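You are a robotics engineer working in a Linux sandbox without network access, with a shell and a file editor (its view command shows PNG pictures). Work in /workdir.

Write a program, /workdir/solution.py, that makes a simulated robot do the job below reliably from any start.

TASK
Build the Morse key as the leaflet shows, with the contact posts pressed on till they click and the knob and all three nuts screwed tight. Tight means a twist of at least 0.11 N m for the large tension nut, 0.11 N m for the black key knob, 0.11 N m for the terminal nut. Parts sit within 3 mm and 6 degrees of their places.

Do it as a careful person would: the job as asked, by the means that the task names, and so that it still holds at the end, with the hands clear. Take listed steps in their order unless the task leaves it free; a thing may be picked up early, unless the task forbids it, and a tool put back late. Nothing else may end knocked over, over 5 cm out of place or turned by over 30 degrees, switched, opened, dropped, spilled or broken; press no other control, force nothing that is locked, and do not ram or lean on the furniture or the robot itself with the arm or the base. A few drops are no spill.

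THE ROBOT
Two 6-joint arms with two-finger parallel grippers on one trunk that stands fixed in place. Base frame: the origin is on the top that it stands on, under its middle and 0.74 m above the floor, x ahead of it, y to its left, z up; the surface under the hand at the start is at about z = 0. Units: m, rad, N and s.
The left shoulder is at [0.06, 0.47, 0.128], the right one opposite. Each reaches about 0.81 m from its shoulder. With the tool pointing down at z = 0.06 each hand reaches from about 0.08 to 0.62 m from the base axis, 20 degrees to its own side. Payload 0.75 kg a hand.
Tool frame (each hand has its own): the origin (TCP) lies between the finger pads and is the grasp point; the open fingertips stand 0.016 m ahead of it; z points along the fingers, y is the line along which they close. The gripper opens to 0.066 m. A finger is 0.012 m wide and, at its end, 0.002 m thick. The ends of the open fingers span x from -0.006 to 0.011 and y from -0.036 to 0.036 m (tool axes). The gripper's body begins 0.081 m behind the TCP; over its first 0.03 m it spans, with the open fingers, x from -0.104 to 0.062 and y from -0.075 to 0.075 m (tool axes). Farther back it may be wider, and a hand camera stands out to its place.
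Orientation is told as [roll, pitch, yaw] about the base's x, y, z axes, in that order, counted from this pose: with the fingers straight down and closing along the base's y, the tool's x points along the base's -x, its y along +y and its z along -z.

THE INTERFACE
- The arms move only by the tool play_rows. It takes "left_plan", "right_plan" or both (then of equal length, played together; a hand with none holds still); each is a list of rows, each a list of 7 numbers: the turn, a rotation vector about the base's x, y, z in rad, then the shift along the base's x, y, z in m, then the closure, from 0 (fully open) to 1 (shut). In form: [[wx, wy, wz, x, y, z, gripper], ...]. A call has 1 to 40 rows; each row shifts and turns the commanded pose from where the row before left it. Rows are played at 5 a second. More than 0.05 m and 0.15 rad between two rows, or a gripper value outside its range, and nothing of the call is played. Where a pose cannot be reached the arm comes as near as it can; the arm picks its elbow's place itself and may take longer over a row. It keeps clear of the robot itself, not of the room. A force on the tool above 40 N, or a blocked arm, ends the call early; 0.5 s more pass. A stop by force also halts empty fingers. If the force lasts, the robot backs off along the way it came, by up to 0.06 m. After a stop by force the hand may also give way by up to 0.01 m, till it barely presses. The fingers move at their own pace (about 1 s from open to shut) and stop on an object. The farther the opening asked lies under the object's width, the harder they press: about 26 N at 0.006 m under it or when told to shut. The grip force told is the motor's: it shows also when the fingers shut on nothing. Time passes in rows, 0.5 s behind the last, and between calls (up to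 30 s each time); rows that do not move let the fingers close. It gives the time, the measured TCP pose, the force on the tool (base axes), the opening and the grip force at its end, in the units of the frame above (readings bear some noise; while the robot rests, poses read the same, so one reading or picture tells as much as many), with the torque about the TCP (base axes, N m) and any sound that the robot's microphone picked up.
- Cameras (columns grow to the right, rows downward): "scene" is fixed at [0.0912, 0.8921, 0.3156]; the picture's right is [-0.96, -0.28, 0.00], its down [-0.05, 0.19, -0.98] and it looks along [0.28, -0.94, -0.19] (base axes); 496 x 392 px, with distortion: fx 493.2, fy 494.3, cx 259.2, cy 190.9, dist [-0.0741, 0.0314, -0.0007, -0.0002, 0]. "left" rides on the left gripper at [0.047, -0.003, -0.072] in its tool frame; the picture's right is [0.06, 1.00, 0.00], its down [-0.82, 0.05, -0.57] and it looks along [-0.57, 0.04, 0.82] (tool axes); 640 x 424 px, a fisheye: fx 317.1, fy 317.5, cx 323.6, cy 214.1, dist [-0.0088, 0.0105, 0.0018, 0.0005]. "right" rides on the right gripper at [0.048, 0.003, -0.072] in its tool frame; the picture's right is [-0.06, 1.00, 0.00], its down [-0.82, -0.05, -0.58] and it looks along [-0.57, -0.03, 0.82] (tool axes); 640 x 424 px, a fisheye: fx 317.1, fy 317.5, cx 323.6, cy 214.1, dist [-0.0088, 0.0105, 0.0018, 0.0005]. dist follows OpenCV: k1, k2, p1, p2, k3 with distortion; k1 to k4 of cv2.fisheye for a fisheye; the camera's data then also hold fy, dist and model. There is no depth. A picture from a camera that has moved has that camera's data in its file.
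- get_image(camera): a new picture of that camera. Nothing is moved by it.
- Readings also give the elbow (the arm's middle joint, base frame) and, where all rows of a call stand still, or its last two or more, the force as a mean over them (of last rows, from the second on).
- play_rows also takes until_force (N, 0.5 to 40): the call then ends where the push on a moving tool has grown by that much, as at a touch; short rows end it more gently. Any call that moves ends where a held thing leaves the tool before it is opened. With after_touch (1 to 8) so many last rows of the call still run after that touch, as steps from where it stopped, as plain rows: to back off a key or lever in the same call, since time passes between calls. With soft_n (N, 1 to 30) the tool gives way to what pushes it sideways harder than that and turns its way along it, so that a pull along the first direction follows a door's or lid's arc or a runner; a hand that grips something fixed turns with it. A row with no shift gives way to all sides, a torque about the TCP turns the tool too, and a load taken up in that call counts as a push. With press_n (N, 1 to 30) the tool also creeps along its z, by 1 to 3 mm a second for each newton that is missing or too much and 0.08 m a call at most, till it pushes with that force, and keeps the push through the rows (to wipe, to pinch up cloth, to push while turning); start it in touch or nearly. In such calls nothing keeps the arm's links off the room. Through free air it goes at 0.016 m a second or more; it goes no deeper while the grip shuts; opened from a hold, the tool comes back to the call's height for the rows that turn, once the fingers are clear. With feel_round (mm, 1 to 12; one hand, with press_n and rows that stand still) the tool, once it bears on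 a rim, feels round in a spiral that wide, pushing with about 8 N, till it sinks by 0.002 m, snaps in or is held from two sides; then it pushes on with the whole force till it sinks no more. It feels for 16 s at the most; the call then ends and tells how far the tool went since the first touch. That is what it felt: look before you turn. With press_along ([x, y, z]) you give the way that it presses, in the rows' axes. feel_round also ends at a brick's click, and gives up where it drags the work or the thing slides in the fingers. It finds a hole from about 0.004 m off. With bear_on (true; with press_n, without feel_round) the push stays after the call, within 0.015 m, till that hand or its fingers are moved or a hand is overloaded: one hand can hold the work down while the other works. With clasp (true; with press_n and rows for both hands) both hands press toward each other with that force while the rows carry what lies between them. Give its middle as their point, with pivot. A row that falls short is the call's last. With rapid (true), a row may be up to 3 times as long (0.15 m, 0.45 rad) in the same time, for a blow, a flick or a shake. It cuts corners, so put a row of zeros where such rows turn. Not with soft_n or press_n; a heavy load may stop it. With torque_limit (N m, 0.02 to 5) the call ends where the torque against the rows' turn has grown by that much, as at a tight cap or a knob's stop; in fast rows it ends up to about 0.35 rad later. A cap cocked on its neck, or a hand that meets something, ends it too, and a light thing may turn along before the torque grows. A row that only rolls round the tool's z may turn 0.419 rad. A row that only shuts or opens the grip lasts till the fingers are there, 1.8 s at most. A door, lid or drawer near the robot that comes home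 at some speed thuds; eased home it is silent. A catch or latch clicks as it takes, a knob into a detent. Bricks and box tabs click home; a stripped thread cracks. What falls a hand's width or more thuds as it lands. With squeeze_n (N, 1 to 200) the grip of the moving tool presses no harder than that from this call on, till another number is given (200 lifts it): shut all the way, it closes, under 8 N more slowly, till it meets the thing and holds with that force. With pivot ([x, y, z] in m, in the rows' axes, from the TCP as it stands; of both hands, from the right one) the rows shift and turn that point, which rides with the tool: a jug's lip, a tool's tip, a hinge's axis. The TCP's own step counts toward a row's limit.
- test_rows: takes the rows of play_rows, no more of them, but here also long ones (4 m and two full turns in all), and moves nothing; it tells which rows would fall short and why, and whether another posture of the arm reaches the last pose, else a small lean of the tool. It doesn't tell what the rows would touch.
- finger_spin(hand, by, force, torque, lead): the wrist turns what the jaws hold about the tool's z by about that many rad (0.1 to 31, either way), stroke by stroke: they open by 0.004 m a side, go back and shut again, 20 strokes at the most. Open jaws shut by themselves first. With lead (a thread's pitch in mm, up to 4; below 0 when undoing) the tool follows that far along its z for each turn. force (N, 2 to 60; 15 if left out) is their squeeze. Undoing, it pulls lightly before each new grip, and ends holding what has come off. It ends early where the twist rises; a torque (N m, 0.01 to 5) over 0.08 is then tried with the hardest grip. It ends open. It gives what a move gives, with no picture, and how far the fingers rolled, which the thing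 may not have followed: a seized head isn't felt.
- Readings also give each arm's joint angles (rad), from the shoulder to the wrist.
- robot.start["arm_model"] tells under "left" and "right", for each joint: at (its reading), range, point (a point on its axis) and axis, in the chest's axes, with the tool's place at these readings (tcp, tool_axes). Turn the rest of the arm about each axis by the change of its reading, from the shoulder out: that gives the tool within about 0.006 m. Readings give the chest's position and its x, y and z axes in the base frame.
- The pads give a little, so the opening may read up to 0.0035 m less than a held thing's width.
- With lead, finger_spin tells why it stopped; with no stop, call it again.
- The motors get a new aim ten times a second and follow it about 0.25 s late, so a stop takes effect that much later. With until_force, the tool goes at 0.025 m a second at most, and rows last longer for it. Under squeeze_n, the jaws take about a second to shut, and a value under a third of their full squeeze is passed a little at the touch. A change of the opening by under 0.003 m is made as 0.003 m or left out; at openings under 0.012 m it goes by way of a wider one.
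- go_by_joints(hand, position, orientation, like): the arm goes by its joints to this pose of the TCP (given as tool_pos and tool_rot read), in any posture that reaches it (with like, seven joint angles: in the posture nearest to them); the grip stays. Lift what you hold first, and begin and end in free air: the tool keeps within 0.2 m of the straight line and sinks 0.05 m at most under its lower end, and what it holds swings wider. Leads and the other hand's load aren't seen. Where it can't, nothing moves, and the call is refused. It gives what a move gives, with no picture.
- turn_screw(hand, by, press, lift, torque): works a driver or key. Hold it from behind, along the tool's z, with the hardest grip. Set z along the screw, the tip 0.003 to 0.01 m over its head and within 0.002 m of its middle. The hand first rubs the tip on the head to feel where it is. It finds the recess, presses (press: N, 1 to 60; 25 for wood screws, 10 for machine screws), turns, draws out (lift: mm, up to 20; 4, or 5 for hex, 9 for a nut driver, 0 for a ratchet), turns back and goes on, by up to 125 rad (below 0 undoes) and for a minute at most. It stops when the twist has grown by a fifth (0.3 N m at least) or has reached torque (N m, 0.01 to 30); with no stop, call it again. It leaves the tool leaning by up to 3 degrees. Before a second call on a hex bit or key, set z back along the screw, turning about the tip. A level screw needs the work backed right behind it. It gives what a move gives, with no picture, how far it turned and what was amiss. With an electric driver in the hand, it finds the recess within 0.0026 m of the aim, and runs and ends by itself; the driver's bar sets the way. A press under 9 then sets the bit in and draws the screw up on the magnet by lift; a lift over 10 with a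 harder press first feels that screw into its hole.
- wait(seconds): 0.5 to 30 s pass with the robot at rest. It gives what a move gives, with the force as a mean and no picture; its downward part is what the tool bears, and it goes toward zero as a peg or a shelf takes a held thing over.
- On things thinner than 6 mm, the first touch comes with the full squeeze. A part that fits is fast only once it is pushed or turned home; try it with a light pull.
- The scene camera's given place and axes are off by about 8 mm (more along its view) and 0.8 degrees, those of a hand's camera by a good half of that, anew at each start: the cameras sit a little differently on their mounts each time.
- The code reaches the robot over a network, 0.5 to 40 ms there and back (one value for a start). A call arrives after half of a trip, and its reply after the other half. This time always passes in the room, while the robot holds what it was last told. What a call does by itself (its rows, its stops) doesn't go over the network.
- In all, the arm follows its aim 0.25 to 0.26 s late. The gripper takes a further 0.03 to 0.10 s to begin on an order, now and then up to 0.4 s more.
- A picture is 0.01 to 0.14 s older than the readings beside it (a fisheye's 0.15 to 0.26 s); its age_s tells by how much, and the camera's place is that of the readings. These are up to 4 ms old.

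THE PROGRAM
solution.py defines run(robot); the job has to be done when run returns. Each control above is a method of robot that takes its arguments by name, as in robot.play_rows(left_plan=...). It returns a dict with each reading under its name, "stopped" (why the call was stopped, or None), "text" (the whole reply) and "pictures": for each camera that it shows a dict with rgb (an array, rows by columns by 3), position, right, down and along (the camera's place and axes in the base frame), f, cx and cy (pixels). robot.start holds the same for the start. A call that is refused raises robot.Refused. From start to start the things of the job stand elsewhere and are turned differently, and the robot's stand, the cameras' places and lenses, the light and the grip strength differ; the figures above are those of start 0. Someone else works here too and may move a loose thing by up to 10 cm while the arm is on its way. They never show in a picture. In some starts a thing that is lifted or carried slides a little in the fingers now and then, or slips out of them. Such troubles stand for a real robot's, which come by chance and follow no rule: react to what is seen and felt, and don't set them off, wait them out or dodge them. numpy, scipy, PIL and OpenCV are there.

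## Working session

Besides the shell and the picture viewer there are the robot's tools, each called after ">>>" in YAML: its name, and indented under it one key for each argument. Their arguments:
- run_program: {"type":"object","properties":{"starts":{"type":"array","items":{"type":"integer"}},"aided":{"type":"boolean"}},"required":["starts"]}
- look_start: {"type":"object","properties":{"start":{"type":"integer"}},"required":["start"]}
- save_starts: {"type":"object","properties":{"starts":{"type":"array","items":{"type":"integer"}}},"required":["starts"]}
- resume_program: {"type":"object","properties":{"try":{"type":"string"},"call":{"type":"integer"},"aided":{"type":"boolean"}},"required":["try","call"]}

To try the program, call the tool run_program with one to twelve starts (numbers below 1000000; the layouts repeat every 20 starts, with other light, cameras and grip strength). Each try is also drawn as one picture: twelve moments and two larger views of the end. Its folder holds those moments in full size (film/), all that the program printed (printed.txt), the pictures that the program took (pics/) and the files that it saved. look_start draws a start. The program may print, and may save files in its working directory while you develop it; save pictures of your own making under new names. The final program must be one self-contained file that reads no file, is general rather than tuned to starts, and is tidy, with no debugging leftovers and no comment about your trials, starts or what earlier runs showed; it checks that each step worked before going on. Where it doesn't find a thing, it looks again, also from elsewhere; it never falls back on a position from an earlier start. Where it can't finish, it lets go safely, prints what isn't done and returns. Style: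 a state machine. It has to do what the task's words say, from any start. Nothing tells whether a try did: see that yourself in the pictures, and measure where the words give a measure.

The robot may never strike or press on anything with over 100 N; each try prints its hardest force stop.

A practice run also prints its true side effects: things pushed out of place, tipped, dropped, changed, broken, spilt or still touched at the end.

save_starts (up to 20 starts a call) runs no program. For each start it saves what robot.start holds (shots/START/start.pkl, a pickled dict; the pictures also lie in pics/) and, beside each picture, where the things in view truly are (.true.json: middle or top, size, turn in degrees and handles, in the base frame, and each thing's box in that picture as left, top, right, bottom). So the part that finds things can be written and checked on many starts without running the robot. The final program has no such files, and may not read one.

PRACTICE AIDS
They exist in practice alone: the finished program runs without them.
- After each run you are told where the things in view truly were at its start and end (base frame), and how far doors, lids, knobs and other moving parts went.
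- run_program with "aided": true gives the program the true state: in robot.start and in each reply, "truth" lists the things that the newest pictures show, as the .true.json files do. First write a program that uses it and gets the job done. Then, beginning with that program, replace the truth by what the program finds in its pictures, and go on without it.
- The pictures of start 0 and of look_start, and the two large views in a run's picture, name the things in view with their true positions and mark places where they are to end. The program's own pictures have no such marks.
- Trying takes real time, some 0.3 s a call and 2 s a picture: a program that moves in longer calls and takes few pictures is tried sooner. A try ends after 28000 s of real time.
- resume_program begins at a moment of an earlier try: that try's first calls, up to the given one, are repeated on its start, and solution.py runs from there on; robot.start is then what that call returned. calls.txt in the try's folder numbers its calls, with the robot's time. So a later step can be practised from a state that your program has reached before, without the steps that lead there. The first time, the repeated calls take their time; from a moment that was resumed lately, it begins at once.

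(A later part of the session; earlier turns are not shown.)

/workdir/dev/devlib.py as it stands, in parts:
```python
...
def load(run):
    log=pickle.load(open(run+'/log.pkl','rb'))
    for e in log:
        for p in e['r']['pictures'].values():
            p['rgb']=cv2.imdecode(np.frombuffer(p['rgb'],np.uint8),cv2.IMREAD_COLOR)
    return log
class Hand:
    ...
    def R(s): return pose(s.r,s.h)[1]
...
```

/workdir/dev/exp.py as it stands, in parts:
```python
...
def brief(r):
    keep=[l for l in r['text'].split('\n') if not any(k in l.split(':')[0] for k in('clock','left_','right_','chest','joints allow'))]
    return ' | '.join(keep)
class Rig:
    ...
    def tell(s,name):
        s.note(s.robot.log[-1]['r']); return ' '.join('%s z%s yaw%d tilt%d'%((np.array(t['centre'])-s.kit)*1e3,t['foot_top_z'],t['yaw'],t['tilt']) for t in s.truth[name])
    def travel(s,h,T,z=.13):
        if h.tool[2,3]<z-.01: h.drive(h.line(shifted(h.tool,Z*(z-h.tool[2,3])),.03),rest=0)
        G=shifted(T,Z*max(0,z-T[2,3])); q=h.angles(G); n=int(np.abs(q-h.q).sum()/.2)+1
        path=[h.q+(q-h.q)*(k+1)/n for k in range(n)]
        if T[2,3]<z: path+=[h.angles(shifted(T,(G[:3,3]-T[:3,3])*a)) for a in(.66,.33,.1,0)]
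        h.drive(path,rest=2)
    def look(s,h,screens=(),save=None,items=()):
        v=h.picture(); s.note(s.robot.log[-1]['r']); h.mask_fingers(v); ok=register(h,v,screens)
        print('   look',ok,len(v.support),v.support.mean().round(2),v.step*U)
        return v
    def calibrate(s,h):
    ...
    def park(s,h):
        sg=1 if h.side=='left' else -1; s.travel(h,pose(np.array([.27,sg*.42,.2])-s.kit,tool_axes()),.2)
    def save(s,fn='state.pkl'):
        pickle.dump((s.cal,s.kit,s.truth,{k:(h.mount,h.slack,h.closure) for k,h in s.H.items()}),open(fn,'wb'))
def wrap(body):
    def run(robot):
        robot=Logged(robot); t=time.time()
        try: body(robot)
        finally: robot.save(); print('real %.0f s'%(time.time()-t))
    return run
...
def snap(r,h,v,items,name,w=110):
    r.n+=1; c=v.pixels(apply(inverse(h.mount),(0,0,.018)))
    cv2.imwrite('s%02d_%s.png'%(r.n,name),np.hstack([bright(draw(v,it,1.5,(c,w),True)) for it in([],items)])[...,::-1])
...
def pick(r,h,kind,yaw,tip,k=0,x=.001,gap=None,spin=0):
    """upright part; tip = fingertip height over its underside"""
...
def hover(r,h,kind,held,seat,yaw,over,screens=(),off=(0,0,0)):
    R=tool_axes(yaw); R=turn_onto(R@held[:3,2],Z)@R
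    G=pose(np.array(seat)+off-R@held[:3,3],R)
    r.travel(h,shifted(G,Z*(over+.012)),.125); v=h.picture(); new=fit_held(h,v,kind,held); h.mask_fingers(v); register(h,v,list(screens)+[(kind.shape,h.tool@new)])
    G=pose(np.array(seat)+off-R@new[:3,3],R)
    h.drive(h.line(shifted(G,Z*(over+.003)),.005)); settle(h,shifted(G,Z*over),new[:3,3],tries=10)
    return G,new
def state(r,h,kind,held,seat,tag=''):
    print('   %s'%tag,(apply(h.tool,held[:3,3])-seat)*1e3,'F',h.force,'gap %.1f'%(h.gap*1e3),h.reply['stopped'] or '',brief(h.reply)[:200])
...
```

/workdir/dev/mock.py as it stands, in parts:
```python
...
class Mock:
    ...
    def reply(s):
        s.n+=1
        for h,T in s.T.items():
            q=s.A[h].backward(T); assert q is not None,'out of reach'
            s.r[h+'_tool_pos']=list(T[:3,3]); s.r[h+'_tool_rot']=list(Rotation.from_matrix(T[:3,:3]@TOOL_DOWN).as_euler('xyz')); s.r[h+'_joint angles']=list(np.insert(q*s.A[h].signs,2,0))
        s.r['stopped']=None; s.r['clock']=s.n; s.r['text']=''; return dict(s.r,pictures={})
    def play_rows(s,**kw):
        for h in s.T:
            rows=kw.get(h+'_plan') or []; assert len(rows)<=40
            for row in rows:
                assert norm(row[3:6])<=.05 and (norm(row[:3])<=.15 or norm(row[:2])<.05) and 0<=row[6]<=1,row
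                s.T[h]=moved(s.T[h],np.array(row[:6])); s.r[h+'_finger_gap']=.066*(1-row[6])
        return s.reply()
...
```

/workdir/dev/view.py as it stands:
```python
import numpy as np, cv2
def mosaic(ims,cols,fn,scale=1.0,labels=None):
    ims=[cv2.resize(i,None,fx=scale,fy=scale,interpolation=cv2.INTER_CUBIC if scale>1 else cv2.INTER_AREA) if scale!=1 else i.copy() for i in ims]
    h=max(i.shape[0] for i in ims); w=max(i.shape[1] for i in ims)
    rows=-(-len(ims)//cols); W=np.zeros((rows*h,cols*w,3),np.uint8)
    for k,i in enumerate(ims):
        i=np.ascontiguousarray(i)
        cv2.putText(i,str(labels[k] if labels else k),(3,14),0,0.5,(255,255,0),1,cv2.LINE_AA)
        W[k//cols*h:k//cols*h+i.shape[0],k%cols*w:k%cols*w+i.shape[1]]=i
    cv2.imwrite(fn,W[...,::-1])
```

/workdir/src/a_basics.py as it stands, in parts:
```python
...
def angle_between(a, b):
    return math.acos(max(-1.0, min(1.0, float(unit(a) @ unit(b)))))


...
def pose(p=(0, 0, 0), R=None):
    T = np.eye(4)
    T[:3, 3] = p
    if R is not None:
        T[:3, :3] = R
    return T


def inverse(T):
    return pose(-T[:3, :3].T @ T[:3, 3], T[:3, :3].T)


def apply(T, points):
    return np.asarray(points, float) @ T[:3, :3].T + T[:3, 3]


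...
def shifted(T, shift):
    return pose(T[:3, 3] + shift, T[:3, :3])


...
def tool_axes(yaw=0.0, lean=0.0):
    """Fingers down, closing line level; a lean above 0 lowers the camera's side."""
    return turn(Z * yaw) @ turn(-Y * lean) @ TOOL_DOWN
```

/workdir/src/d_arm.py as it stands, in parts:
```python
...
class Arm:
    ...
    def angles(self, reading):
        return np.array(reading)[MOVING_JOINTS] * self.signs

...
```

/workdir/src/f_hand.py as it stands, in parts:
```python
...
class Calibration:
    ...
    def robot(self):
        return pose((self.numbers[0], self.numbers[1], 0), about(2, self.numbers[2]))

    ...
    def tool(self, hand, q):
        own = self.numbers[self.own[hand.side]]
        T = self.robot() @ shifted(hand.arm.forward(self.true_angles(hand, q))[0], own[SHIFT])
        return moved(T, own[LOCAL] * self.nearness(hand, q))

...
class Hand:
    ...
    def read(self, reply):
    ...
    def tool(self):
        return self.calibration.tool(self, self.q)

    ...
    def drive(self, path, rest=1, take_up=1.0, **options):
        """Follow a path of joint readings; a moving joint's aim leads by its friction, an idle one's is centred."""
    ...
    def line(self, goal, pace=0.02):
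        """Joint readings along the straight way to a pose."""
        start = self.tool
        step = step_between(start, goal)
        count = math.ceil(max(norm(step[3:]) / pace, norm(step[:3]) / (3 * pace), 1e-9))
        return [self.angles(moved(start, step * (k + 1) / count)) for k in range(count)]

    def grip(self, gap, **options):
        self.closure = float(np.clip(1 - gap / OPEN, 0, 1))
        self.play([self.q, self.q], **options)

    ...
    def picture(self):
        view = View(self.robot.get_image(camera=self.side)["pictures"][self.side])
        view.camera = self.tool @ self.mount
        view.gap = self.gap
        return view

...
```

```bash
cd /workdir; cat dev/exp.py solution.py dev/lib.py dev/mock.py dev/sn.py
```

```text
"""Shared scaffolding for skill experiments (aided)."""
from lib import *
from devlib import Logged
import pickle,time
U=np.r_[[1/DEG]*3,[1000]*3]
def brief(r):
    keep=[l for l in r['text'].split('\n') if not any(k in l.split(':')[0] for k in('clock','left_','right_','chest','joints allow'))]
    return ' | '.join(keep)
class Rig:
    def __init__(s,robot,state=None):
        s.robot=robot; s.cal=Calibration(); s.H={h:Hand(robot,h,s.cal) for h in('left','right')}; s.truth={}; s.n=0
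        s.note(robot.start)
        s.kit=np.array([*s.find('morse key base',False)['centre'][:2],0]); s.cal.numbers[:2]=-s.kit[:2]
    def note(s,r):
        names={t['name'] for t in r.get('truth',[])}
        for n in names: s.truth[n]=[t for t in r['truth'] if t['name']==n]
    def find(s,name,rel=True,k=0):
        t=dict(s.truth[name][k])
        if rel: t['centre']=np.array(t['centre'])-s.kit
        return t
    def tell(s,name):
        s.note(s.robot.log[-1]['r']); return ' '.join('%s z%s yaw%d tilt%d'%((np.array(t['centre'])-s.kit)*1e3,t['foot_top_z'],t['yaw'],t['tilt']) for t in s.truth[name])
    def travel(s,h,T,z=.13):
        if h.tool[2,3]<z-.01: h.drive(h.line(shifted(h.tool,Z*(z-h.tool[2,3])),.03),rest=0)
        G=shifted(T,Z*max(0,z-T[2,3])); q=h.angles(G); n=int(np.abs(q-h.q).sum()/.2)+1
        path=[h.q+(q-h.q)*(k+1)/n for k in range(n)]
        if T[2,3]<z: path+=[h.angles(shifted(T,(G[:3,3]-T[:3,3])*a)) for a in(.66,.33,.1,0)]
        h.drive(path,rest=2)
    def look(s,h,screens=(),save=None,items=()):
        v=h.picture(); s.note(s.robot.log[-1]['r']); h.mask_fingers(v); ok=register(h,v,screens)
        print('   look',ok,len(v.support),v.support.mean().round(2),v.step*U)
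        return v
    def calibrate(s,h):
        sg=1 if h.side=='left' else -1; V=[]
        for p,yaw,gap in(((0,sg*.14,.2),0,.066),((0,sg*.1,.15),-sg*1.5,.03),((.04,sg*.03,.13),-sg*.5,.015),((-.03,sg*.06,.12),-sg*2.2,.066)):
            h.closure=1-gap/OPEN; s.travel(h,pose(p,tool_axes(yaw,.15))); v=h.picture(); v.q=h.q; V.append(v)
            if len(V)==1: h.fit_mount(V)
        print(h.side,'mount',h.fit_mount(V,(12,6,3)))
        q,g=h.q,h.gap
        for v in V:
            h.q,h.gap=v.q,v.gap; v.camera=h.tool@h.mount; h.mask_fingers(v); print('  ',register(h,v),len(v.support),v.support.mean().round(2),v.step*U)
        h.q,h.gap=q,g
    def park(s,h):
        sg=1 if h.side=='left' else -1; s.travel(h,pose(np.array([.27,sg*.42,.2])-s.kit,tool_axes()),.2)
    def save(s,fn='state.pkl'):
        pickle.dump((s.cal,s.kit,s.truth,{k:(h.mount,h.slack,h.closure) for k,h in s.H.items()}),open(fn,'wb'))
def wrap(body):
    def run(robot):
        robot=Logged(robot); t=time.time()
        try: body(robot)
        finally: robot.save(); print('real %.0f s'%(time.time()-t))
    return run
def fit_held(h,v,kind,guess,spread=np.array([2*DEG,4*DEG,.01*DEG,2*MM,.7*MM,1.2*MM])):
    place=lambda x:[inverse(h.mount)@moved(guess,x)]
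    probe=lambda P,span:[Probes(v,kind.shape,P[0],span,any_contrast,h.finger_poses())]
    x,cov,sup=adjust(probe,place,np.zeros(6),spread,(14,8,4))
    print('   held',x*U,np.sqrt(np.diag(cov))*U,sup[0].mean().round(2),'gap %.1f'%(h.gap*1e3))
    return moved(guess,x)
def snap(r,h,v,items,name,w=110):
    r.n+=1; c=v.pixels(apply(inverse(h.mount),(0,0,.018)))
    cv2.imwrite('s%02d_%s.png'%(r.n,name),np.hstack([bright(draw(v,it,1.5,(c,w),True)) for it in([],items)])[...,::-1])
def settle(h,G,point=(0,0,.012),**kw):
    n=len(h.robot.log); ok=h.settle(G,point,**kw); e=step_between(G@pose(point),h.tool@pose(point))*U
    print('   settle',ok,len(h.robot.log)-n,e)
def pick(r,h,kind,yaw,tip,k=0,x=.001,gap=None,spin=0):
    """upright part; tip = fingertip height over its underside"""
    for it in range(3):
        t=r.find(kind.name,k=k); P=pose(np.r_[t['centre'][:2],t['centre'][2]-kind.height/2],about(2,(t['yaw']*DEG+spin)))
        R=tool_axes(yaw); G=pose(P[:3,3]+Z*(tip+.016)-R[:,0]*x,R); h.closure=1-(kind.grip_width+.014)/OPEN
        r.travel(h,shifted(G,Z*.04),.11); r.look(h)
        if norm(r.find(kind.name,k=k)['centre']-t['centre'])<.002: break
    h.drive(h.line(shifted(G,Z*.006),.012)); settle(h,G)
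    h.grip(0); print('   gripped',h.gap,brief(h.reply)); T=h.tool
    h.drive(h.line(shifted(T,Z*.04)),rest=2); v=h.picture(); held=fit_held(h,v,kind,inverse(T)@P); snap(r,h,v,[(kind.shape,inverse(h.mount)@held)],'held')
    return held
def hover(r,h,kind,held,seat,yaw,over,screens=(),off=(0,0,0)):
    R=tool_axes(yaw); R=turn_onto(R@held[:3,2],Z)@R
    G=pose(np.array(seat)+off-R@held[:3,3],R)
    r.travel(h,shifted(G,Z*(over+.012)),.125); v=h.picture(); new=fit_held(h,v,kind,held); h.mask_fingers(v); register(h,v,list(screens)+[(kind.shape,h.tool@new)])
    G=pose(np.array(seat)+off-R@new[:3,3],R)
    h.drive(h.line(shifted(G,Z*(over+.003)),.005)); settle(h,shifted(G,Z*over),new[:3,3],tries=10)
    return G,new
def state(r,h,kind,held,seat,tag=''):
    print('   %s'%tag,(apply(h.tool,held[:3,3])-seat)*1e3,'F',h.force,'gap %.1f'%(h.gap*1e3),h.reply['stopped'] or '',brief(h.reply)[:200])
def sink(h,G,point,dz):
    """one small step down by shoulder and elbow"""
    T=h.tool; R=h.calibration.robot()[:3,:3]; J=h.arm.forward(h.calibration.true_angles(h,h.q))[1]; Jp=R@J[3:]-skew(T[:3,:3]@point)@R@J[:3]
    step=np.zeros(6); step[[1,2]]=np.linalg.lstsq(Jp[:,[1,2]],-Z*dz,rcond=None)[0]; h.drive([h.q+step])
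import sys; sys.path.insert(0,'/workdir/dev')
from exp import *
def body(robot):
    r=Rig(robot); L,R=r.H['left'],r.H['right']; r.park(L); r.calibrate(R); h=R
    for kind,tip,seat,top,yaw in((RED,.002,(*LINE,29.25),50.8,0.3),(SPRING,.006,(*ROD,28.4),75.3,.3),(TENSION_NUT,.003,(*EARTH,29.25),50.8,.6)):
        print(kind.name); seat=np.array(seat)*MM; over=top*MM-seat[2]+.002
        held=pick(r,h,kind,0.5,tip); G,held=hover(r,h,kind,held,seat,yaw,over); print('   call',len(robot.log)-1)
        for k in range(6): sink(h,G,held[:3,3],.002); state(r,h,kind,held,seat)
        v=h.picture(); snap(r,h,v,[(kind.shape,inverse(h.mount)@held),(FITTINGS,inverse(v.camera),(0,255,255))],'on'); print('  ',r.tell(kind.name))
        if kind is TENSION_NUT:
            for k in range(3):
                h.read(robot.finger_spin(hand=h.side,by=12.5,force=15,torque=.13,lead=1.5)); state(r,h,kind,held,seat,'spin'); h.closure=1-h.gap/OPEN
                v=h.picture(); snap(r,h,v,[(FITTINGS,inverse(v.camera),(0,255,255))],'spun'); print('  ',r.tell(kind.name),h.reply['clock'])
        else:
            h.drive(h.line(shifted(G,Z*.002),.004)); state(r,h,kind,held,seat); h.grip(kind.grip_width+.012)
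        h.drive(h.line(shifted(h.tool,Z*.06))); r.look(h); print('  ',r.tell(kind.name))
run=wrap(body)
"""Loads all src modules into one namespace (as the built solution has them)."""
import glob,os
os.environ.setdefault('OPENBLAS_NUM_THREADS','1')
for _f in sorted(glob.glob('/workdir/src/*.py')):
    exec(compile(open(_f).read(),_f,'exec'),globals())
np.set_printoptions(precision=2,suppress=True,linewidth=200)
def draw(view,items,scale=2,crop=None,rot=False):
    """items: (shape, pose in camera frame[, colour])"""
    im=cv2.resize(view.rgb,None,fx=scale,fy=scale,interpolation=cv2.INTER_CUBIC)
    for it in items:
        sh,L=it[:2]; col=it[2] if len(it)>2 else (255,0,255)
        idx=sh.seen_from(inverse(L)[:3,3]); uv=view.pixels(apply(L,sh.edges[idx,0]))
        for u in uv[view.shows(uv)]:
            cv2.circle(im,tuple(np.round(((u+0.5)*scale-0.5)*8).astype(int)),7,col,-1,cv2.LINE_AA,3)
    if crop is not None:
        c,w=crop; im=cv2.getRectSubPix(im,(int(2*w*scale),)*2,tuple(float(x) for x in (np.array(c)+0.5)*scale))
    return im[::-1,::-1].copy() if rot else im
def look_at(view,c,half,n,up=Z,T=None):
    """pinhole crop centred on world point c; half-width in m at that point"""
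    T=view.camera if T is None else T
    d=unit(c-T[:3,3]); r=unit(np.cross(d,up+1e-3*T[:3,1])); dn=np.cross(d,r)
    u,w=np.meshgrid(np.linspace(-half,half,n),np.linspace(-half,half,n))
    pts=c+u[...,None]*r+w[...,None]*dn
    im=cv2.remap(view.rgb,view.pixels(apply(inverse(T),pts)).astype(np.float32),None,cv2.INTER_CUBIC)
    def proj(P):
        q=P-T[:3,3]; s=norm(c-T[:3,3])/(q@d)
        return np.stack([q@r*s,q@dn*s],-1)/half*(n-1)/2+(n-1)/2
    return im,proj
def bright(im): return np.clip((im/255.)**.8*290,0,255).astype(np.uint8)
"""A crude stand-in robot for catching typos before a real run."""
import sys; sys.path.insert(0,'/workdir/dev'); sys.path.insert(0,'/workdir')
from lib import *
from devlib import load
import runpy,os
class Mock:
    class Refused(Exception): pass
    def __init__(s,run):
        s.start=load(run)[0]['r']; s.r=dict(s.start); s.A={h:Arm(s.start,h) for h in('left','right')}; s.n=0
        s.T={h:s.A[h].forward(s.A[h].angles(s.start[h+'_joint angles']))[0] for h in s.A}
    def reply(s):
        s.n+=1
        for h,T in s.T.items():
            q=s.A[h].backward(T); assert q is not None,'out of reach'
            s.r[h+'_tool_pos']=list(T[:3,3]); s.r[h+'_tool_rot']=list(Rotation.from_matrix(T[:3,:3]@TOOL_DOWN).as_euler('xyz')); s.r[h+'_joint angles']=list(np.insert(q*s.A[h].signs,2,0))
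        s.r['stopped']=None; s.r['clock']=s.n; s.r['text']=''; return dict(s.r,pictures={})
    def play_rows(s,**kw):
        for h in s.T:
            rows=kw.get(h+'_plan') or []; assert len(rows)<=40
            for row in rows:
                assert norm(row[3:6])<=.05 and (norm(row[:3])<=.15 or norm(row[:2])<.05) and 0<=row[6]<=1,row
                s.T[h]=moved(s.T[h],np.array(row[:6])); s.r[h+'_finger_gap']=.066*(1-row[6])
        return s.reply()
    def get_image(s,camera): return dict(pictures={camera:s.start['pictures'][camera]},truth=s.start.get('truth',[]))
    def __getattr__(s,n): return lambda **kw:s.reply()
if __name__=='__main__':
    os.makedirs('/tmp/mock',exist_ok=True); os.chdir('/tmp/mock'); m=Mock('/workdir/'+(sys.argv[1] if len(sys.argv)>1 else 'runs/004_start1'))
    runpy.run_path('/workdir/solution.py')['run'](m); print('mock ok',m.n)
import sys,glob; sys.path.insert(0,'/workdir/dev')
from view import *
fs=[f for a in sys.argv[3:] for f in sorted(glob.glob(a))]
mosaic([cv2.imread(f)[...,::-1] for f in fs],int(sys.argv[1]),'/workdir/tmp/m0.png',float(sys.argv[2]),[f.split('/')[-1][:-4] for f in fs])
```

View /workdir/tmp/m0.png

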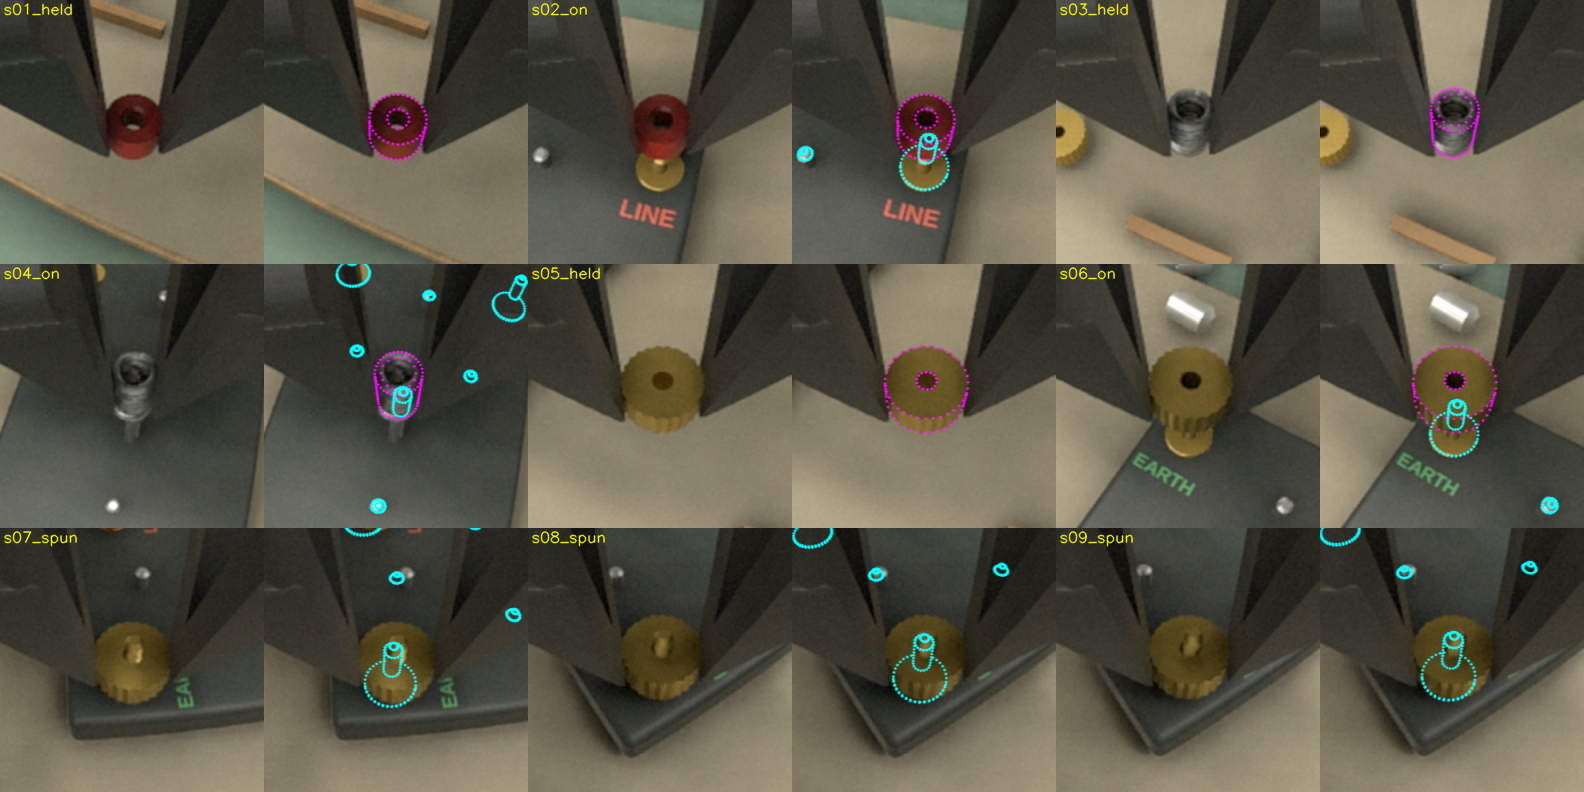

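```bash
cd /workdir; tail -22 runs/012_start1/printed.txt; cat dev/devlib.py; python - <<'E'
import sys; sys.path.insert(0,'dev')
from devlib import load
L=load('runs/012_start1')
for i,l in enumerate(L):
    if 'spin' in str(l.get('name',l.get('f',''))) or i==0: print(i,{k:v for k,v in l.items() if k!='r'}); print(l['r']['text'][:1500] if i else l['r']['arm_model']['right'])
E
```

```text
   settle True 2 [-0.33  0.45  0.12 -0.24  0.14 -0.26]
   gripped 0.0202 
   held [ 0.21 -0.18 -0.   -0.03  0.39  0.46] [1.03 1.01 0.01 0.34 0.21 0.44] 0.74 gap 20.2
   held [ 0.18 -0.49  0.   -0.12 -0.07  0.01] [1.13 1.05 0.01 0.36 0.23 0.46] 0.71 gap 20.2
   settle True 7 [ 0.05 -0.04  0.11  0.24 -0.19 -0.82]
   call 80
    [ 0.19  0.92 23.52] F [-13.1 -17.5  -3.2] gap 20.2  
    [ 0.09  1.02 23.43] F [-3.5 -4.7  1.9] gap 20.2  
    [-0.29  1.12 21.22] F [-11.6 -16.   -1.5] gap 20.2  
    [-0.15  1.29 20.91] F [-12.7 -19.6  -1.2] gap 20.2  
    [ 0.09  1.44 20.72] F [2.5 1.8 8.2] gap 20.2  
    [ 0.36  1.6  20.  ] F [ 5.7  6.  11.2] gap 20.2  
   [59. 39. 56.] z[0.049, 0.062] yaw34 tilt1
   spin [-1.33  0.63 11.  ] F [-10.1 -15.3  -3.5] gap 20.3 the arm has no room for the strokes fingers rolled: 2.688 | strokes: 5 | stopped: the arm has no room for the strokes
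   [58. 38. 39.] z[0.032, 0.046] yaw-94 tilt1 150.4
   spin [-1.11  0.34  5.75] F [0.6 3.9 0.6] gap 20.3 the arm has no room for the strokes fingers rolled: 0.052 | strokes: 3 | stopped: the arm has no room for the strokes
   [58. 38. 37.] z[0.031, 0.044] yaw-85 tilt1 181.2
   spin [-0.69  0.54  5.23] F [ 7.  11.2  2.9] gap 20.3 the arm has no room for the strokes fingers rolled: 0.052 | strokes: 3 | stopped: the arm has no room for the strokes
   [58. 38. 37.] z[0.03, 0.043] yaw-85 tilt0 207.1
   look True 442 0.5 [-0.25  0.58 -0.05  0.92 -0.08 -1.26]
   [58. 38. 37.] z[0.03, 0.043] yaw-85 tilt0
real 378 s
"""Development helpers: a logging wrapper and plain motion."""
import numpy as np, time, pickle, cv2
from scipy.spatial.transform import Rotation as Rot
R0=np.diag([-1.,1.,-1.])
def rot(v): return Rot.from_rotvec(v).as_matrix()
def logr(R): return Rot.from_matrix(R).as_rotvec()
def pose(r,h):
    return np.array(r[h+'_tool_pos'],float), Rot.from_euler('xyz',r[h+'_tool_rot']).as_matrix()@R0
def ori(yaw=0,lean=0,side=0):
    """yaw about z; lean>0: fingers point toward the view's far side."""
    return rot([0,0,yaw])@rot([0,-lean,0])@rot([side,0,0])@R0
class Logged:
    def __init__(s,robot):
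        s._r=robot; s.start=robot.start; s.Refused=robot.Refused; s.log=[]; s.tag=''
        s._add('start',{},robot.start,0)
    def _add(s,name,kw,r,dt):
        q={k:v for k,v in r.items() if k not in('pictures',)}
        q['pictures']={c:{a:(cv2.imencode('.png',b,[cv2.IMWRITE_PNG_COMPRESSION,1])[1].tobytes() if a=='rgb' else b) for a,b in p.items()} for c,p in r['pictures'].items()}
        s.log.append(dict(name=name,kw=kw,r=q,dt=dt,tag=s.tag))
    def __getattr__(s,name):
        f=getattr(s._r,name)
        def g(**kw):
            t=time.time(); r=f(**kw); s._add(name,kw,r,time.time()-t); return r
        return g
    def save(s,fn='log.pkl'):
        pickle.dump(s.log,open(fn,'wb'))
def load(run):
    log=pickle.load(open(run+'/log.pkl','rb'))
    for e in log:
        for p in e['r']['pictures'].values():
            p['rgb']=cv2.imdecode(np.frombuffer(p['rgb'],np.uint8),cv2.IMREAD_COLOR)
    return log
class Hand:
    def __init__(s,robot,h):
        s.robot=robot; s.h=h; s.r=robot.start; s.cp,s.cR=pose(s.r,h); s.g=0.0
    @property
    def p(s): return pose(s.r,s.h)[0]
    @property
    def R(s): return pose(s.r,s.h)[1]
    def play(s,rows,**kw):
        s.r=s.robot.play_rows(**{s.h+'_plan':[[float(x) for x in r] for r in rows]},**kw); return s.r
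    def go(s,p,R=None,g=None,step=0.04,rest=0,**kw):
        if g is not None: s.g=g
        p0,Ra=s.p,s.R
        if R is None: R=Ra
        w=logr(R@Ra.T); d=np.array(p)-p0
        n=int(max(1,np.ceil(np.linalg.norm(d)/step),np.ceil(np.linalg.norm(w)/0.14)))
        return s.play([list(w/n)+list(d/n)+[s.g]]*n+[[0]*6+[s.g]]*rest,**kw)
    def grip(s,g,**kw):
        s.g=g; return s.play([[0]*6+[g]],**kw)
    def pic(s):
        return s.robot.get_image(camera=s.h)
def things(r,name): return [t for t in r['truth'] if t['name']==name]
def proj(p,P):
    R=np.array([p['right'],p['down'],p['along']]); X=(np.asarray(P,float)-p['position'])@R.T
    r=np.hypot(X[...,0],X[...,1])+1e-12; th=np.arctan2(r,X[...,2]); k=p['dist']; t2=th*th
    d=th*(1+t2*(k[0]+t2*(k[1]+t2*(k[2]+t2*k[3]))))/r
    return np.stack([p['f']*d*X[...,0]+p['cx'],p['fy']*d*X[...,1]+p['cy']],-1)
0 {'name': 'start', 'kw': {}, 'dt': 0, 'tag': ''}
{'at': [0.66043, -0.0569, 0.0, 1.45473, 0.00035, 1.7558, 0.65991], 'range': [[-3.05433, 3.05433], [-1.81514, 1.22173], [0.0, 0.0], [0.03491, 3.10669], [-3.05433, 3.05433], [-1.8326, 2.19911], [-3.05433, 3.05433]], 'point': [[0.06, -0.47, -0.048], [0.06, -0.47, 0.0], [0.06, -0.47, 0.0], [0.0935, -0.444, 0.3029], [0.2491, -0.3231, 0.3373], [0.3268, -0.2627, 0.3546], [0.3258, -0.2634, 0.2498]], 'axis': [[0.0, 0.0, 1.0], [-0.6135, 0.7897, 0.0], [0.0, 0.0, 0.0], [-0.6135, 0.7897, 0.0], [0.7779, 0.6044, 0.1721], [-0.6136, 0.7897, 0.0003], [-0.0098, -0.0072, -0.9999]], 'slides': [False, False, False, False, False, False, False], 'tcp': [0.325, -0.2641, 0.1548], 'tool_axes': [[-1.0, 0.0001, 0.009], [0.0001, 1.0, -0.0072], [-0.009, -0.0072, -0.9999]]}
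88 {'name': 'finger_spin', 'kw': {'hand': 'right', 'by': 12.5, 'force': 15, 'torque': 0.13, 'lead': 1.5}, 'dt': 68.76405072212219, 'tag': ''}
clock: 150.4
left_tool_pos: [0.2688, 0.4204, 0.1953]
left_tool_rot: [0.005, -0.009, 0.002]
left_ft_force: [0.8, 0.0, -0.1]
left_torque: [0.01, 0.0, 0.02]
left_finger_gap: 0.0659
left_grasp_force: 0.0
left_joint angles: [0.239, -0.48, 0.0, 2.14, -0.007, 1.477, 0.243]
left_elbow: [-0.023, 0.49, 0.422]
right_tool_pos: [0.3777, -0.0333, 0.0628]
right_tool_rot: [-0.042, -0.016, -1.691]
right_ft_force: [-10.1, -15.3, -3.5]
right_torque: [0.18, -0.21, 0.02]
right_finger_gap: 0.0203
right_grasp_force: 15.0
right_joint angles: [0.93, 0.759, 0.0, 0.953, 0.03, 1.463, 2.618]
right_elbow: [0.2089, -0.27, 0.3049]
chest position: [0.0001, -0.0001, 0.128]
chest axes: [[1.0, 0.0, 0.0], [0.0, 1.0, 0.0], [0.0, 0.0, 1.0]]
fingers rolled: 2.688
strokes: 5
stopped: the arm has no room for the strokes
90 {'name': 'finger_spin', 'kw': {'hand': 'right', 'by': 12.5, 'force': 15, 'torque': 0.13, 'lead': 1.5}, 'dt': 62.072076082229614, 'tag': ''}
clock: 181.2
left_tool_pos: [0.2688, 0.4204, 0.1953]
left_tool_rot: [0.005, -0.009, 0.002]
left_ft_force: [-0.2, -0.1, -0.4]
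left_torque: [-0.02, -0.03, -0.02]
left_finger_gap: 0.0659
left_grasp_force: 0.0
left_joint angles: [0.239, -0.48, 0.0, 2.14, -0.007, 1.477, 0.243]
left_elbow: [-0.023, 0.49, 0.422]
right_tool_pos: [0.3777, -0.0337, 0.0576]
right_tool_rot: [-0.049, -0.028, -2.143]
right_ft_force: [0.6, 3.9, 0.6]
right_torque: [-0.19, 0.07, 0.03]
right_finger_gap: 0.0203
right_grasp_force: 13.1
right_joint angles: [0.925, 0.759, 0.0, 0.972, 0.047, 1.443, 3.061]
right_elbow: [0.21, -0.2711, 0.305]
chest position: [0.0001, -0.0001, 0.128]
chest axes: [[1.0, 0.0, 0.0], [0.0, 1.0, 0.0], [0.0, 0.0, 1.0]]
fingers rolled: 0.052
strokes: 3
stopped: the arm has no room for the strokes
92 {'name': 'finger_spin', 'kw': {'hand': 'right', 'by': 12.5, 'force': 15, 'torque': 0.13, 'lead': 1.5}, 'dt': 53.72779965400696, 'tag': ''}
clock: 207.1
left_tool_pos: [0.2688, 0.4204, 0.1953]
left_tool_rot: [0.005, -0.009, 0.002]
left_ft_force: [0.4, -0.3, -0.1]
left_torque: [0.0, -0.02, -0.03]
left_finger_gap: 0.0659
left_grasp_force: 0.1
left_joint angles: [0.239, -0.48, 0.0, 2.14, -0.007, 1.477, 0.243]
left_elbow: [-0.023, 0.49, 0.422]
right_tool_pos: [0.3782, -0.0336, 0.0571]
right_tool_rot: [-0.056, -0.024, -2.148]
right_ft_force: [7.0, 11.2, 2.9]
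right_torque: [-0.32, 0.1, 0.05]
right_finger_gap: 0.0203
right_grasp_force: 14.8
right_joint angles: [0.92, 0.757, 0.0, 0.977, 0.054, 1.435, 3.06]
right_elbow: [0.211, -0.2721, 0.3049]
chest position: [0.0001, -0.0001, 0.128]
chest axes: [[1.0, 0.0, 0.0], [0.0, 1.0, 0.0], [0.0, 0.0, 1.0]]
fingers rolled: 0.052
strokes: 3
stopped: the arm has no room for the strokes
```

```bash
cd /workdir; cat dev/cal.py | head -12; python - <<'E'
import json,glob,numpy as np
for s in range(20):
    T={}
    for f in glob.glob(f'shots/{s}/**/*.true.json',recursive=True):
        d=json.load(open(f)); d=d if isinstance(d,list) else d.get('things',d)
        for t in d:
            T[(t['name'],tuple(t['centre']))]=t
    if s==0: print(sorted({k[0] for k in T})); print(list(T.values())[0])
    b=[t for t in T.values() if t['name']=='morse key base'][0]['centre']
    out=[]
    for t in T.values():
        n=t['name']; c=(np.array(t['centre'])-[b[0],b[1],0])*1e3
        if any(k in n for k in('base','leaflet','duster','board','tray')): continue
        off=abs(c[0])>135 or abs(c[1])>295
        if off or t.get('tilt',0)>3 or 'lever' in n: out.append('%s(%d,%d,%d y%d t%d)'%(n.split()[-2][:4]+n.split()[-1][:4],*c,t.get('yaw',0),t.get('tilt',0)))
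    print(s,b[:2],len(T),' '.join(sorted(out)))
E
```

```text
from lib import *
from devlib import load
import pickle
NOM=pickle.load(open('/workdir/tmp/mount.pkl','rb'))
def toolpose(r,h): return pose(r[h+'_tool_pos'],Rotation.from_euler('xyz',r[h+'_tool_rot']).as_matrix()@TOOL_DOWN)
def fit_mount(h,V):
    def chosen(sh):
        e=sh.edges; return (np.arange(len(e))<len(sh.solids[0].edges))&(e[:,0,2]>-0.045)&((e[:,0,0]<0)|(e[:,0,2]>-0.026))
    place=lambda x:[inverse(moved(NOM[h],x))@pose(Y*side*gap/2) for v,gap in V for side in(-1,1)]
    probe=lambda poses,span:[Probes(v,FINGERS[side],poses[2*k+j],span,darker_inside,chosen=chosen(FINGERS[side])) for k,(v,gap) in enumerate(V) for j,side in enumerate((-1,1))]
    x,cov,s=adjust(probe,place,np.zeros(6),np.array([.5*DEG]*3+[5*MM]*3),(45,20,8,3))
    return moved(NOM[h],x),np.concatenate(s).mean()
['beige job board', 'black key knob', 'brass bearing cradle', 'brass key lever', 'brown finger plate', 'coil spring', 'contact post', 'duster', 'green collar', 'large tension nut', 'morse key base', 'red collar', 'terminal nut', 'white bush']
{'name': 'brass bearing cradle', 'centre': [0.495, 0.172, 0.027], 'size': [0.06, 0.02, 0.033], 'yaw': -175.0, 'tilt': 0, 'foot_top_z': [0.01, 0.043], 'box': [141, 159, 169, 192]}
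0 [0.37, 0.03] 16 contpost(163,-40,7 y-57 t90) contpost(36,173,17 y-119 t91) keyleve(104,-305,21 y-14 t8)
1 [0.32, -0.07] 16 contpost(112,68,17 y-95 t91) contpost(151,88,7 y-135 t90) keyleve(68,-291,22 y-32 t0) whitbush(-155,-38,7 y104 t90)
2 [0.32, -0.07] 16 contpost(112,38,17 y-68 t91) contpost(96,-188,17 y10 t91) greecoll(-162,101,5 y67 t180) keyleve(111,-290,22 y156 t0)
3 [0.37, -0.07] 16 contpost(115,-28,17 y67 t91) contpost(119,-119,17 y-121 t91) greecoll(98,311,7 y1 t90) keyleve(-8,-175,30 y-90 t0)
4 [0.37, -0.07] 16 contpost(112,38,17 y148 t91) contpost(114,-131,17 y66 t91) keyleve(98,-232,25 y163 t27) termnut(-172,38,7 y124 t180)
5 [0.32, -0.07] 16 contpost(148,-121,10 y12 t143) contpost(170,-57,7 y-22 t90) keyleve(-8,-175,30 y-90 t0) redcoll(-163,-77,5 y160 t180) tensnut(-136,11,17 y28 t0)
6 [0.32, -0.07] 16 contpost(118,21,17 y-146 t91) contpost(149,68,7 y-10 t90) keyleve(103,-242,22 y-3 t0) redcoll(-63,-299,15 y140 t0) termnut(-160,154,8 y90 t90)
7 [0.37, 0.03] 16 contpost(134,-105,17 y-152 t91) contpost(54,173,17 y-40 t91) keyleve(-8,-175,30 y-90 t0) tensnut(63,-295,17 y-128 t0)
8 [0.32, 0.03] 16 contpost(157,76,7 y3 t90) contpost(94,-172,17 y-42 t91) greecoll(72,310,5 y176 t0) keyleve(-8,-175,30 y-90 t0) tensnut(-155,54,10 y-81 t90)
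9 [0.37, -0.12] 16 contpost(127,108,17 y-86 t91) contpost(130,-74,17 y162 t91) keyleve(-4,-129,22 y110 t0) whitbush(75,317,4 y-160 t180)
10 [0.37, 0.03] 16 contpost(102,-119,17 y134 t91) contpost(103,11,17 y58 t91) keyleve(98,-310,20 y55 t11) redcoll(-152,-69,7 y90 t90)
11 [0.32, -0.07] 16 contpost(157,199,10 y-4 t143) contpost(97,128,17 y1 t91) greecoll(-151,212,7 y-78 t90) keyleve(94,-266,22 y171 t0) whitbush(-162,118,4 y135 t0)
12 [0.37, 0.08] 16 coilspri(-34,332,6 y-6 t90) contpost(36,112,17 y0 t91) contpost(76,75,17 y-43 t91) greecoll(51,312,7 y139 t90) keyknob(164,-317,14 y7 t90) keyleve(-8,-175,30 y-90 t0) termnut(-137,189,17 y165 t0)
13 [0.32, 0.03] 16 contpost(151,146,10 y-4 t180) contpost(47,-75,17 y-56 t91) keyleve(-35,-134,22 y87 t0) redcoll(-150,-102,5 y35 t0)
14 [0.37, -0.02] 16 contpost(135,55,17 y-90 t91) contpost(77,-92,17 y-133 t91) keyleve(73,-285,22 y127 t0) tensnut(-148,-23,10 y-52 t61)
15 [0.32, -0.07] 16 contpost(115,-83,17 y126 t91) contpost(132,2,17 y159 t91) keyleve(-8,-175,30 y-90 t0) termnut(56,326,7 y-67 t180)
16 [0.32, -0.07] 16 contpost(123,-19,17 y115 t91) contpost(124,-182,17 y-178 t91) keyleve(-48,-279,22 y161 t0) redcoll(-162,-194,5 y-177 t0)
17 [0.32, -0.02] 16 contpost(101,-68,17 y-15 t91) contpost(133,48,17 y-99 t91) keyknob(-149,-45,14 y168 t0) keyleve(-8,-175,30 y-90 t0)
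18 [0.32, -0.12] 16 coilspri(-160,108,6 y90 t90) contpost(122,98,17 y-153 t91) contpost(130,151,17 y130 t91) keyleve(-44,-144,26 y88 t31) redcoll(-137,-62,15 y14 t0) termnut(-164,226,7 y11 t180)
19 [0.32, 0.03] 16 contpost(19,84,17 y177 t91) contpost(61,-74,17 y113 t91) keyleve(-34,-130,22 y-46 t0) redcoll(-72,-313,7 y-19 t90)
```

```bash
cd /workdir; cat > solution.py <<'E'
import sys; sys.path.insert(0,'/workdir/dev')
from exp import *
def envelope(robot):
    r=Rig(robot); L,R=r.H['left'],r.H['right']; r.park(L); r.calibrate(R); h=R; h.closure=.7
    P=np.array([.40,-.47,0])-r.kit
    for lean in(0,-40,-48,-56,-70,48,56,64,75):
        A=tool_axes(1.57,lean*DEG); G=pose(P+Z*.14,A)
        h.drive(h.line(shifted(h.tool,Z*max(.01,.14-h.tool[2,3])),.03),rest=0); h.drive(h.line(G,.04))
        z0={0:.03,-40:.04,-48:.055,-56:.07,-70:.1,48:.04,56:.05,64:.06,75:.08}[lean]
        h.drive(h.line(pose(P+Z*z0,A),.015)); out=[]; z=z0
        for k in range(25):
            z-=.004; h.drive([h.angles(pose(P+Z*z,A))]); out.append('%.1f/%.0f'%(h.tool[2,3]*1e3,h.force[2]))
            if h.tool[2,3]-z>.005 or h.reply['stopped']: break
        print(lean,'true lean %.1f'%(math.degrees(angle_between(h.tool[:3,2],-Z))),' '.join(out),'tip',apply(h.tool,[[-.0018,0,.016],[.0083,0,.016]])[:,2]*1e3,brief(h.reply))
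    h.drive(h.line(shifted(h.tool,Z*.08),.03),rest=0)
    r.travel(R,pose(np.array([.33,0,.14])-r.kit,tool_axes(0,0)),.14)
    for p,yaw,lean in(((.33,.26,.2),math.pi/2,-20),((.33,.26,.2),-math.pi/2,50),((.25,.22,.28),math.pi/2,0)):
        G=pose(np.array(p)-r.kit,tool_axes(yaw,lean*DEG))
        if L.angles(G) is None: continue
        r.travel(L,G,.2); v=L.picture(); pickle.dump((v.rgb,v.camera,R.tool,R.gap),open('side%d_%d.pkl'%(yaw,lean),'wb'))
def screw(robot):
    r=Rig(robot); L,R=r.H['left'],r.H['right']; r.park(L); r.calibrate(R); h=R
    for kind,tip,seat,top,yaw,x in((RED,.002,(*LINE,29.25),50.8,0.3,.001),(NUT,.004,(*LINE,39.5),50.8,2.8,0)):
        print(kind.name); seat=np.array(seat)*MM; over=top*MM-seat[2]+.002
        k=int(np.argmin([t['centre'][1] for t in r.truth[kind.name]]))
        held=pick(r,h,kind,0.5,tip,k,x); G,held=hover(r,h,kind,held,seat,yaw,over); print('   call',len(robot.log)-1); r.save('state_%s.pkl'%kind.name[:3])
        if kind is RED:
            h.drive(h.line(shifted(G,Z*.002),.003)); state(r,h,kind,held,seat); h.grip(kind.grip_width+.012)
        else:
            h.drive(h.line(shifted(G,Z*(over-.007)),.002)); state(r,h,kind,held,seat)
            v=h.picture(); print('  ',r.tell(kind.name),h.q)
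            for stroke in range(4):
                for k in range(3):
                    z=h.told[:3,2]
                    h.read(robot.play_rows(right_plan=[list(z*.4)+[0,0,0,1]]*4,press_n=4,torque_limit=.15)); state(r,h,kind,held,seat,'turn q6 %.2f tq %s'%(h.q[5],h.reply['right_torque']))
                    if h.reply['stopped']: break
                v=h.picture(); snap(r,h,v,[(FITTINGS,inverse(v.camera),(0,255,255))],'spun'); print('  ',r.tell(kind.name),h.reply['clock'])
                h.grip(kind.grip_width+.008); state(r,h,kind,held,seat,'open')
                z=h.told[:3,2]; back=h.q[5]+2.2; n=int(back/.4)+1
                h.read(robot.play_rows(right_plan=[list(-z*back/n)+[0,0,0,h.closure]]*n)); state(r,h,kind,held,seat,'back'); h.grip(0); state(r,h,kind,held,seat,'shut')
            h.grip(kind.grip_width+.012)
        h.drive(h.line(shifted(h.tool,Z*.06))); r.look(h); print('  ',r.tell(kind.name))
run=wrap(envelope if os.getcwd().endswith('start12') else screw)
E
sed -i 's/^np.set_printoptions/import os\nnp.set_printoptions/' dev/lib.py; python dev/mock.py | tail -3; mkdir -p /tmp/mock/start12; cd /tmp/mock/start12; python - <<'E' | tail -3
import sys; sys.path.insert(0,'/workdir/dev')
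from mock import *
m=Mock('/workdir/runs/004_start12'); runpy.run_path('/workdir/solution.py')['run'](m); print('ok')
E
```

```text
   [-127.   39.   17.] z[0.01, 0.023] yaw-147 tilt0 [-103.  258.   17.] z[0.01, 0.023] yaw117 tilt0
real 1 s
mock ok 83
real 0 sTraceback (most recent call last):
  File "<stdin>", line 3, in <module>
  File "/workdir/dev/exp.py", line 50, in run
    try: body(robot)
         ~~~~^^^^^^^
  File "/workdir/solution.py", line 4, in envelope
    r=Rig(robot); L,R=r.H['left'],r.H['right']; r.park(L); r.calibrate(R); h=R; h.closure=.7
                                                           ~~~~~~~~~~~^^^
  File "/workdir/dev/exp.py", line 36, in calibrate
    h.closure=1-gap/OPEN; s.travel(h,pose(p,tool_axes(yaw,.15))); v=h.picture(); v.q=h.q; V.append(v)
                          ~~~~~~~~^^^^^^^^^^^^^^^^^^^^^^^^^^^^^^
  File "/workdir/dev/exp.py", line 25, in travel
    G=shifted(T,Z*max(0,z-T[2,3])); q=h.angles(G); n=int(np.abs(q-h.q).sum()/.2)+1
                                                                ~^~~~
TypeError: unsupported operand type(s) for -: 'NoneType' and 'float'
```

```bash
cd /workdir; sed -i "s/endswith('start12')/endswith('start8')/; s/np.array(\[.40,-.47,0\])/np.array([.40,-.5,0])/" solution.py; mkdir -p /tmp/mock/start8; cd /tmp/mock/start8; python - <<'E' | tail -3
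import sys; sys.path.insert(0,'/workdir/dev')
from mock import *
m=Mock('/workdir/runs/004_start8'); runpy.run_path('/workdir/solution.py')['run'](m); print('ok')
E
```

```text
75 true lean 73.8 89.3/1 tip [86.57 76.87] 
real 1 s
ok
```

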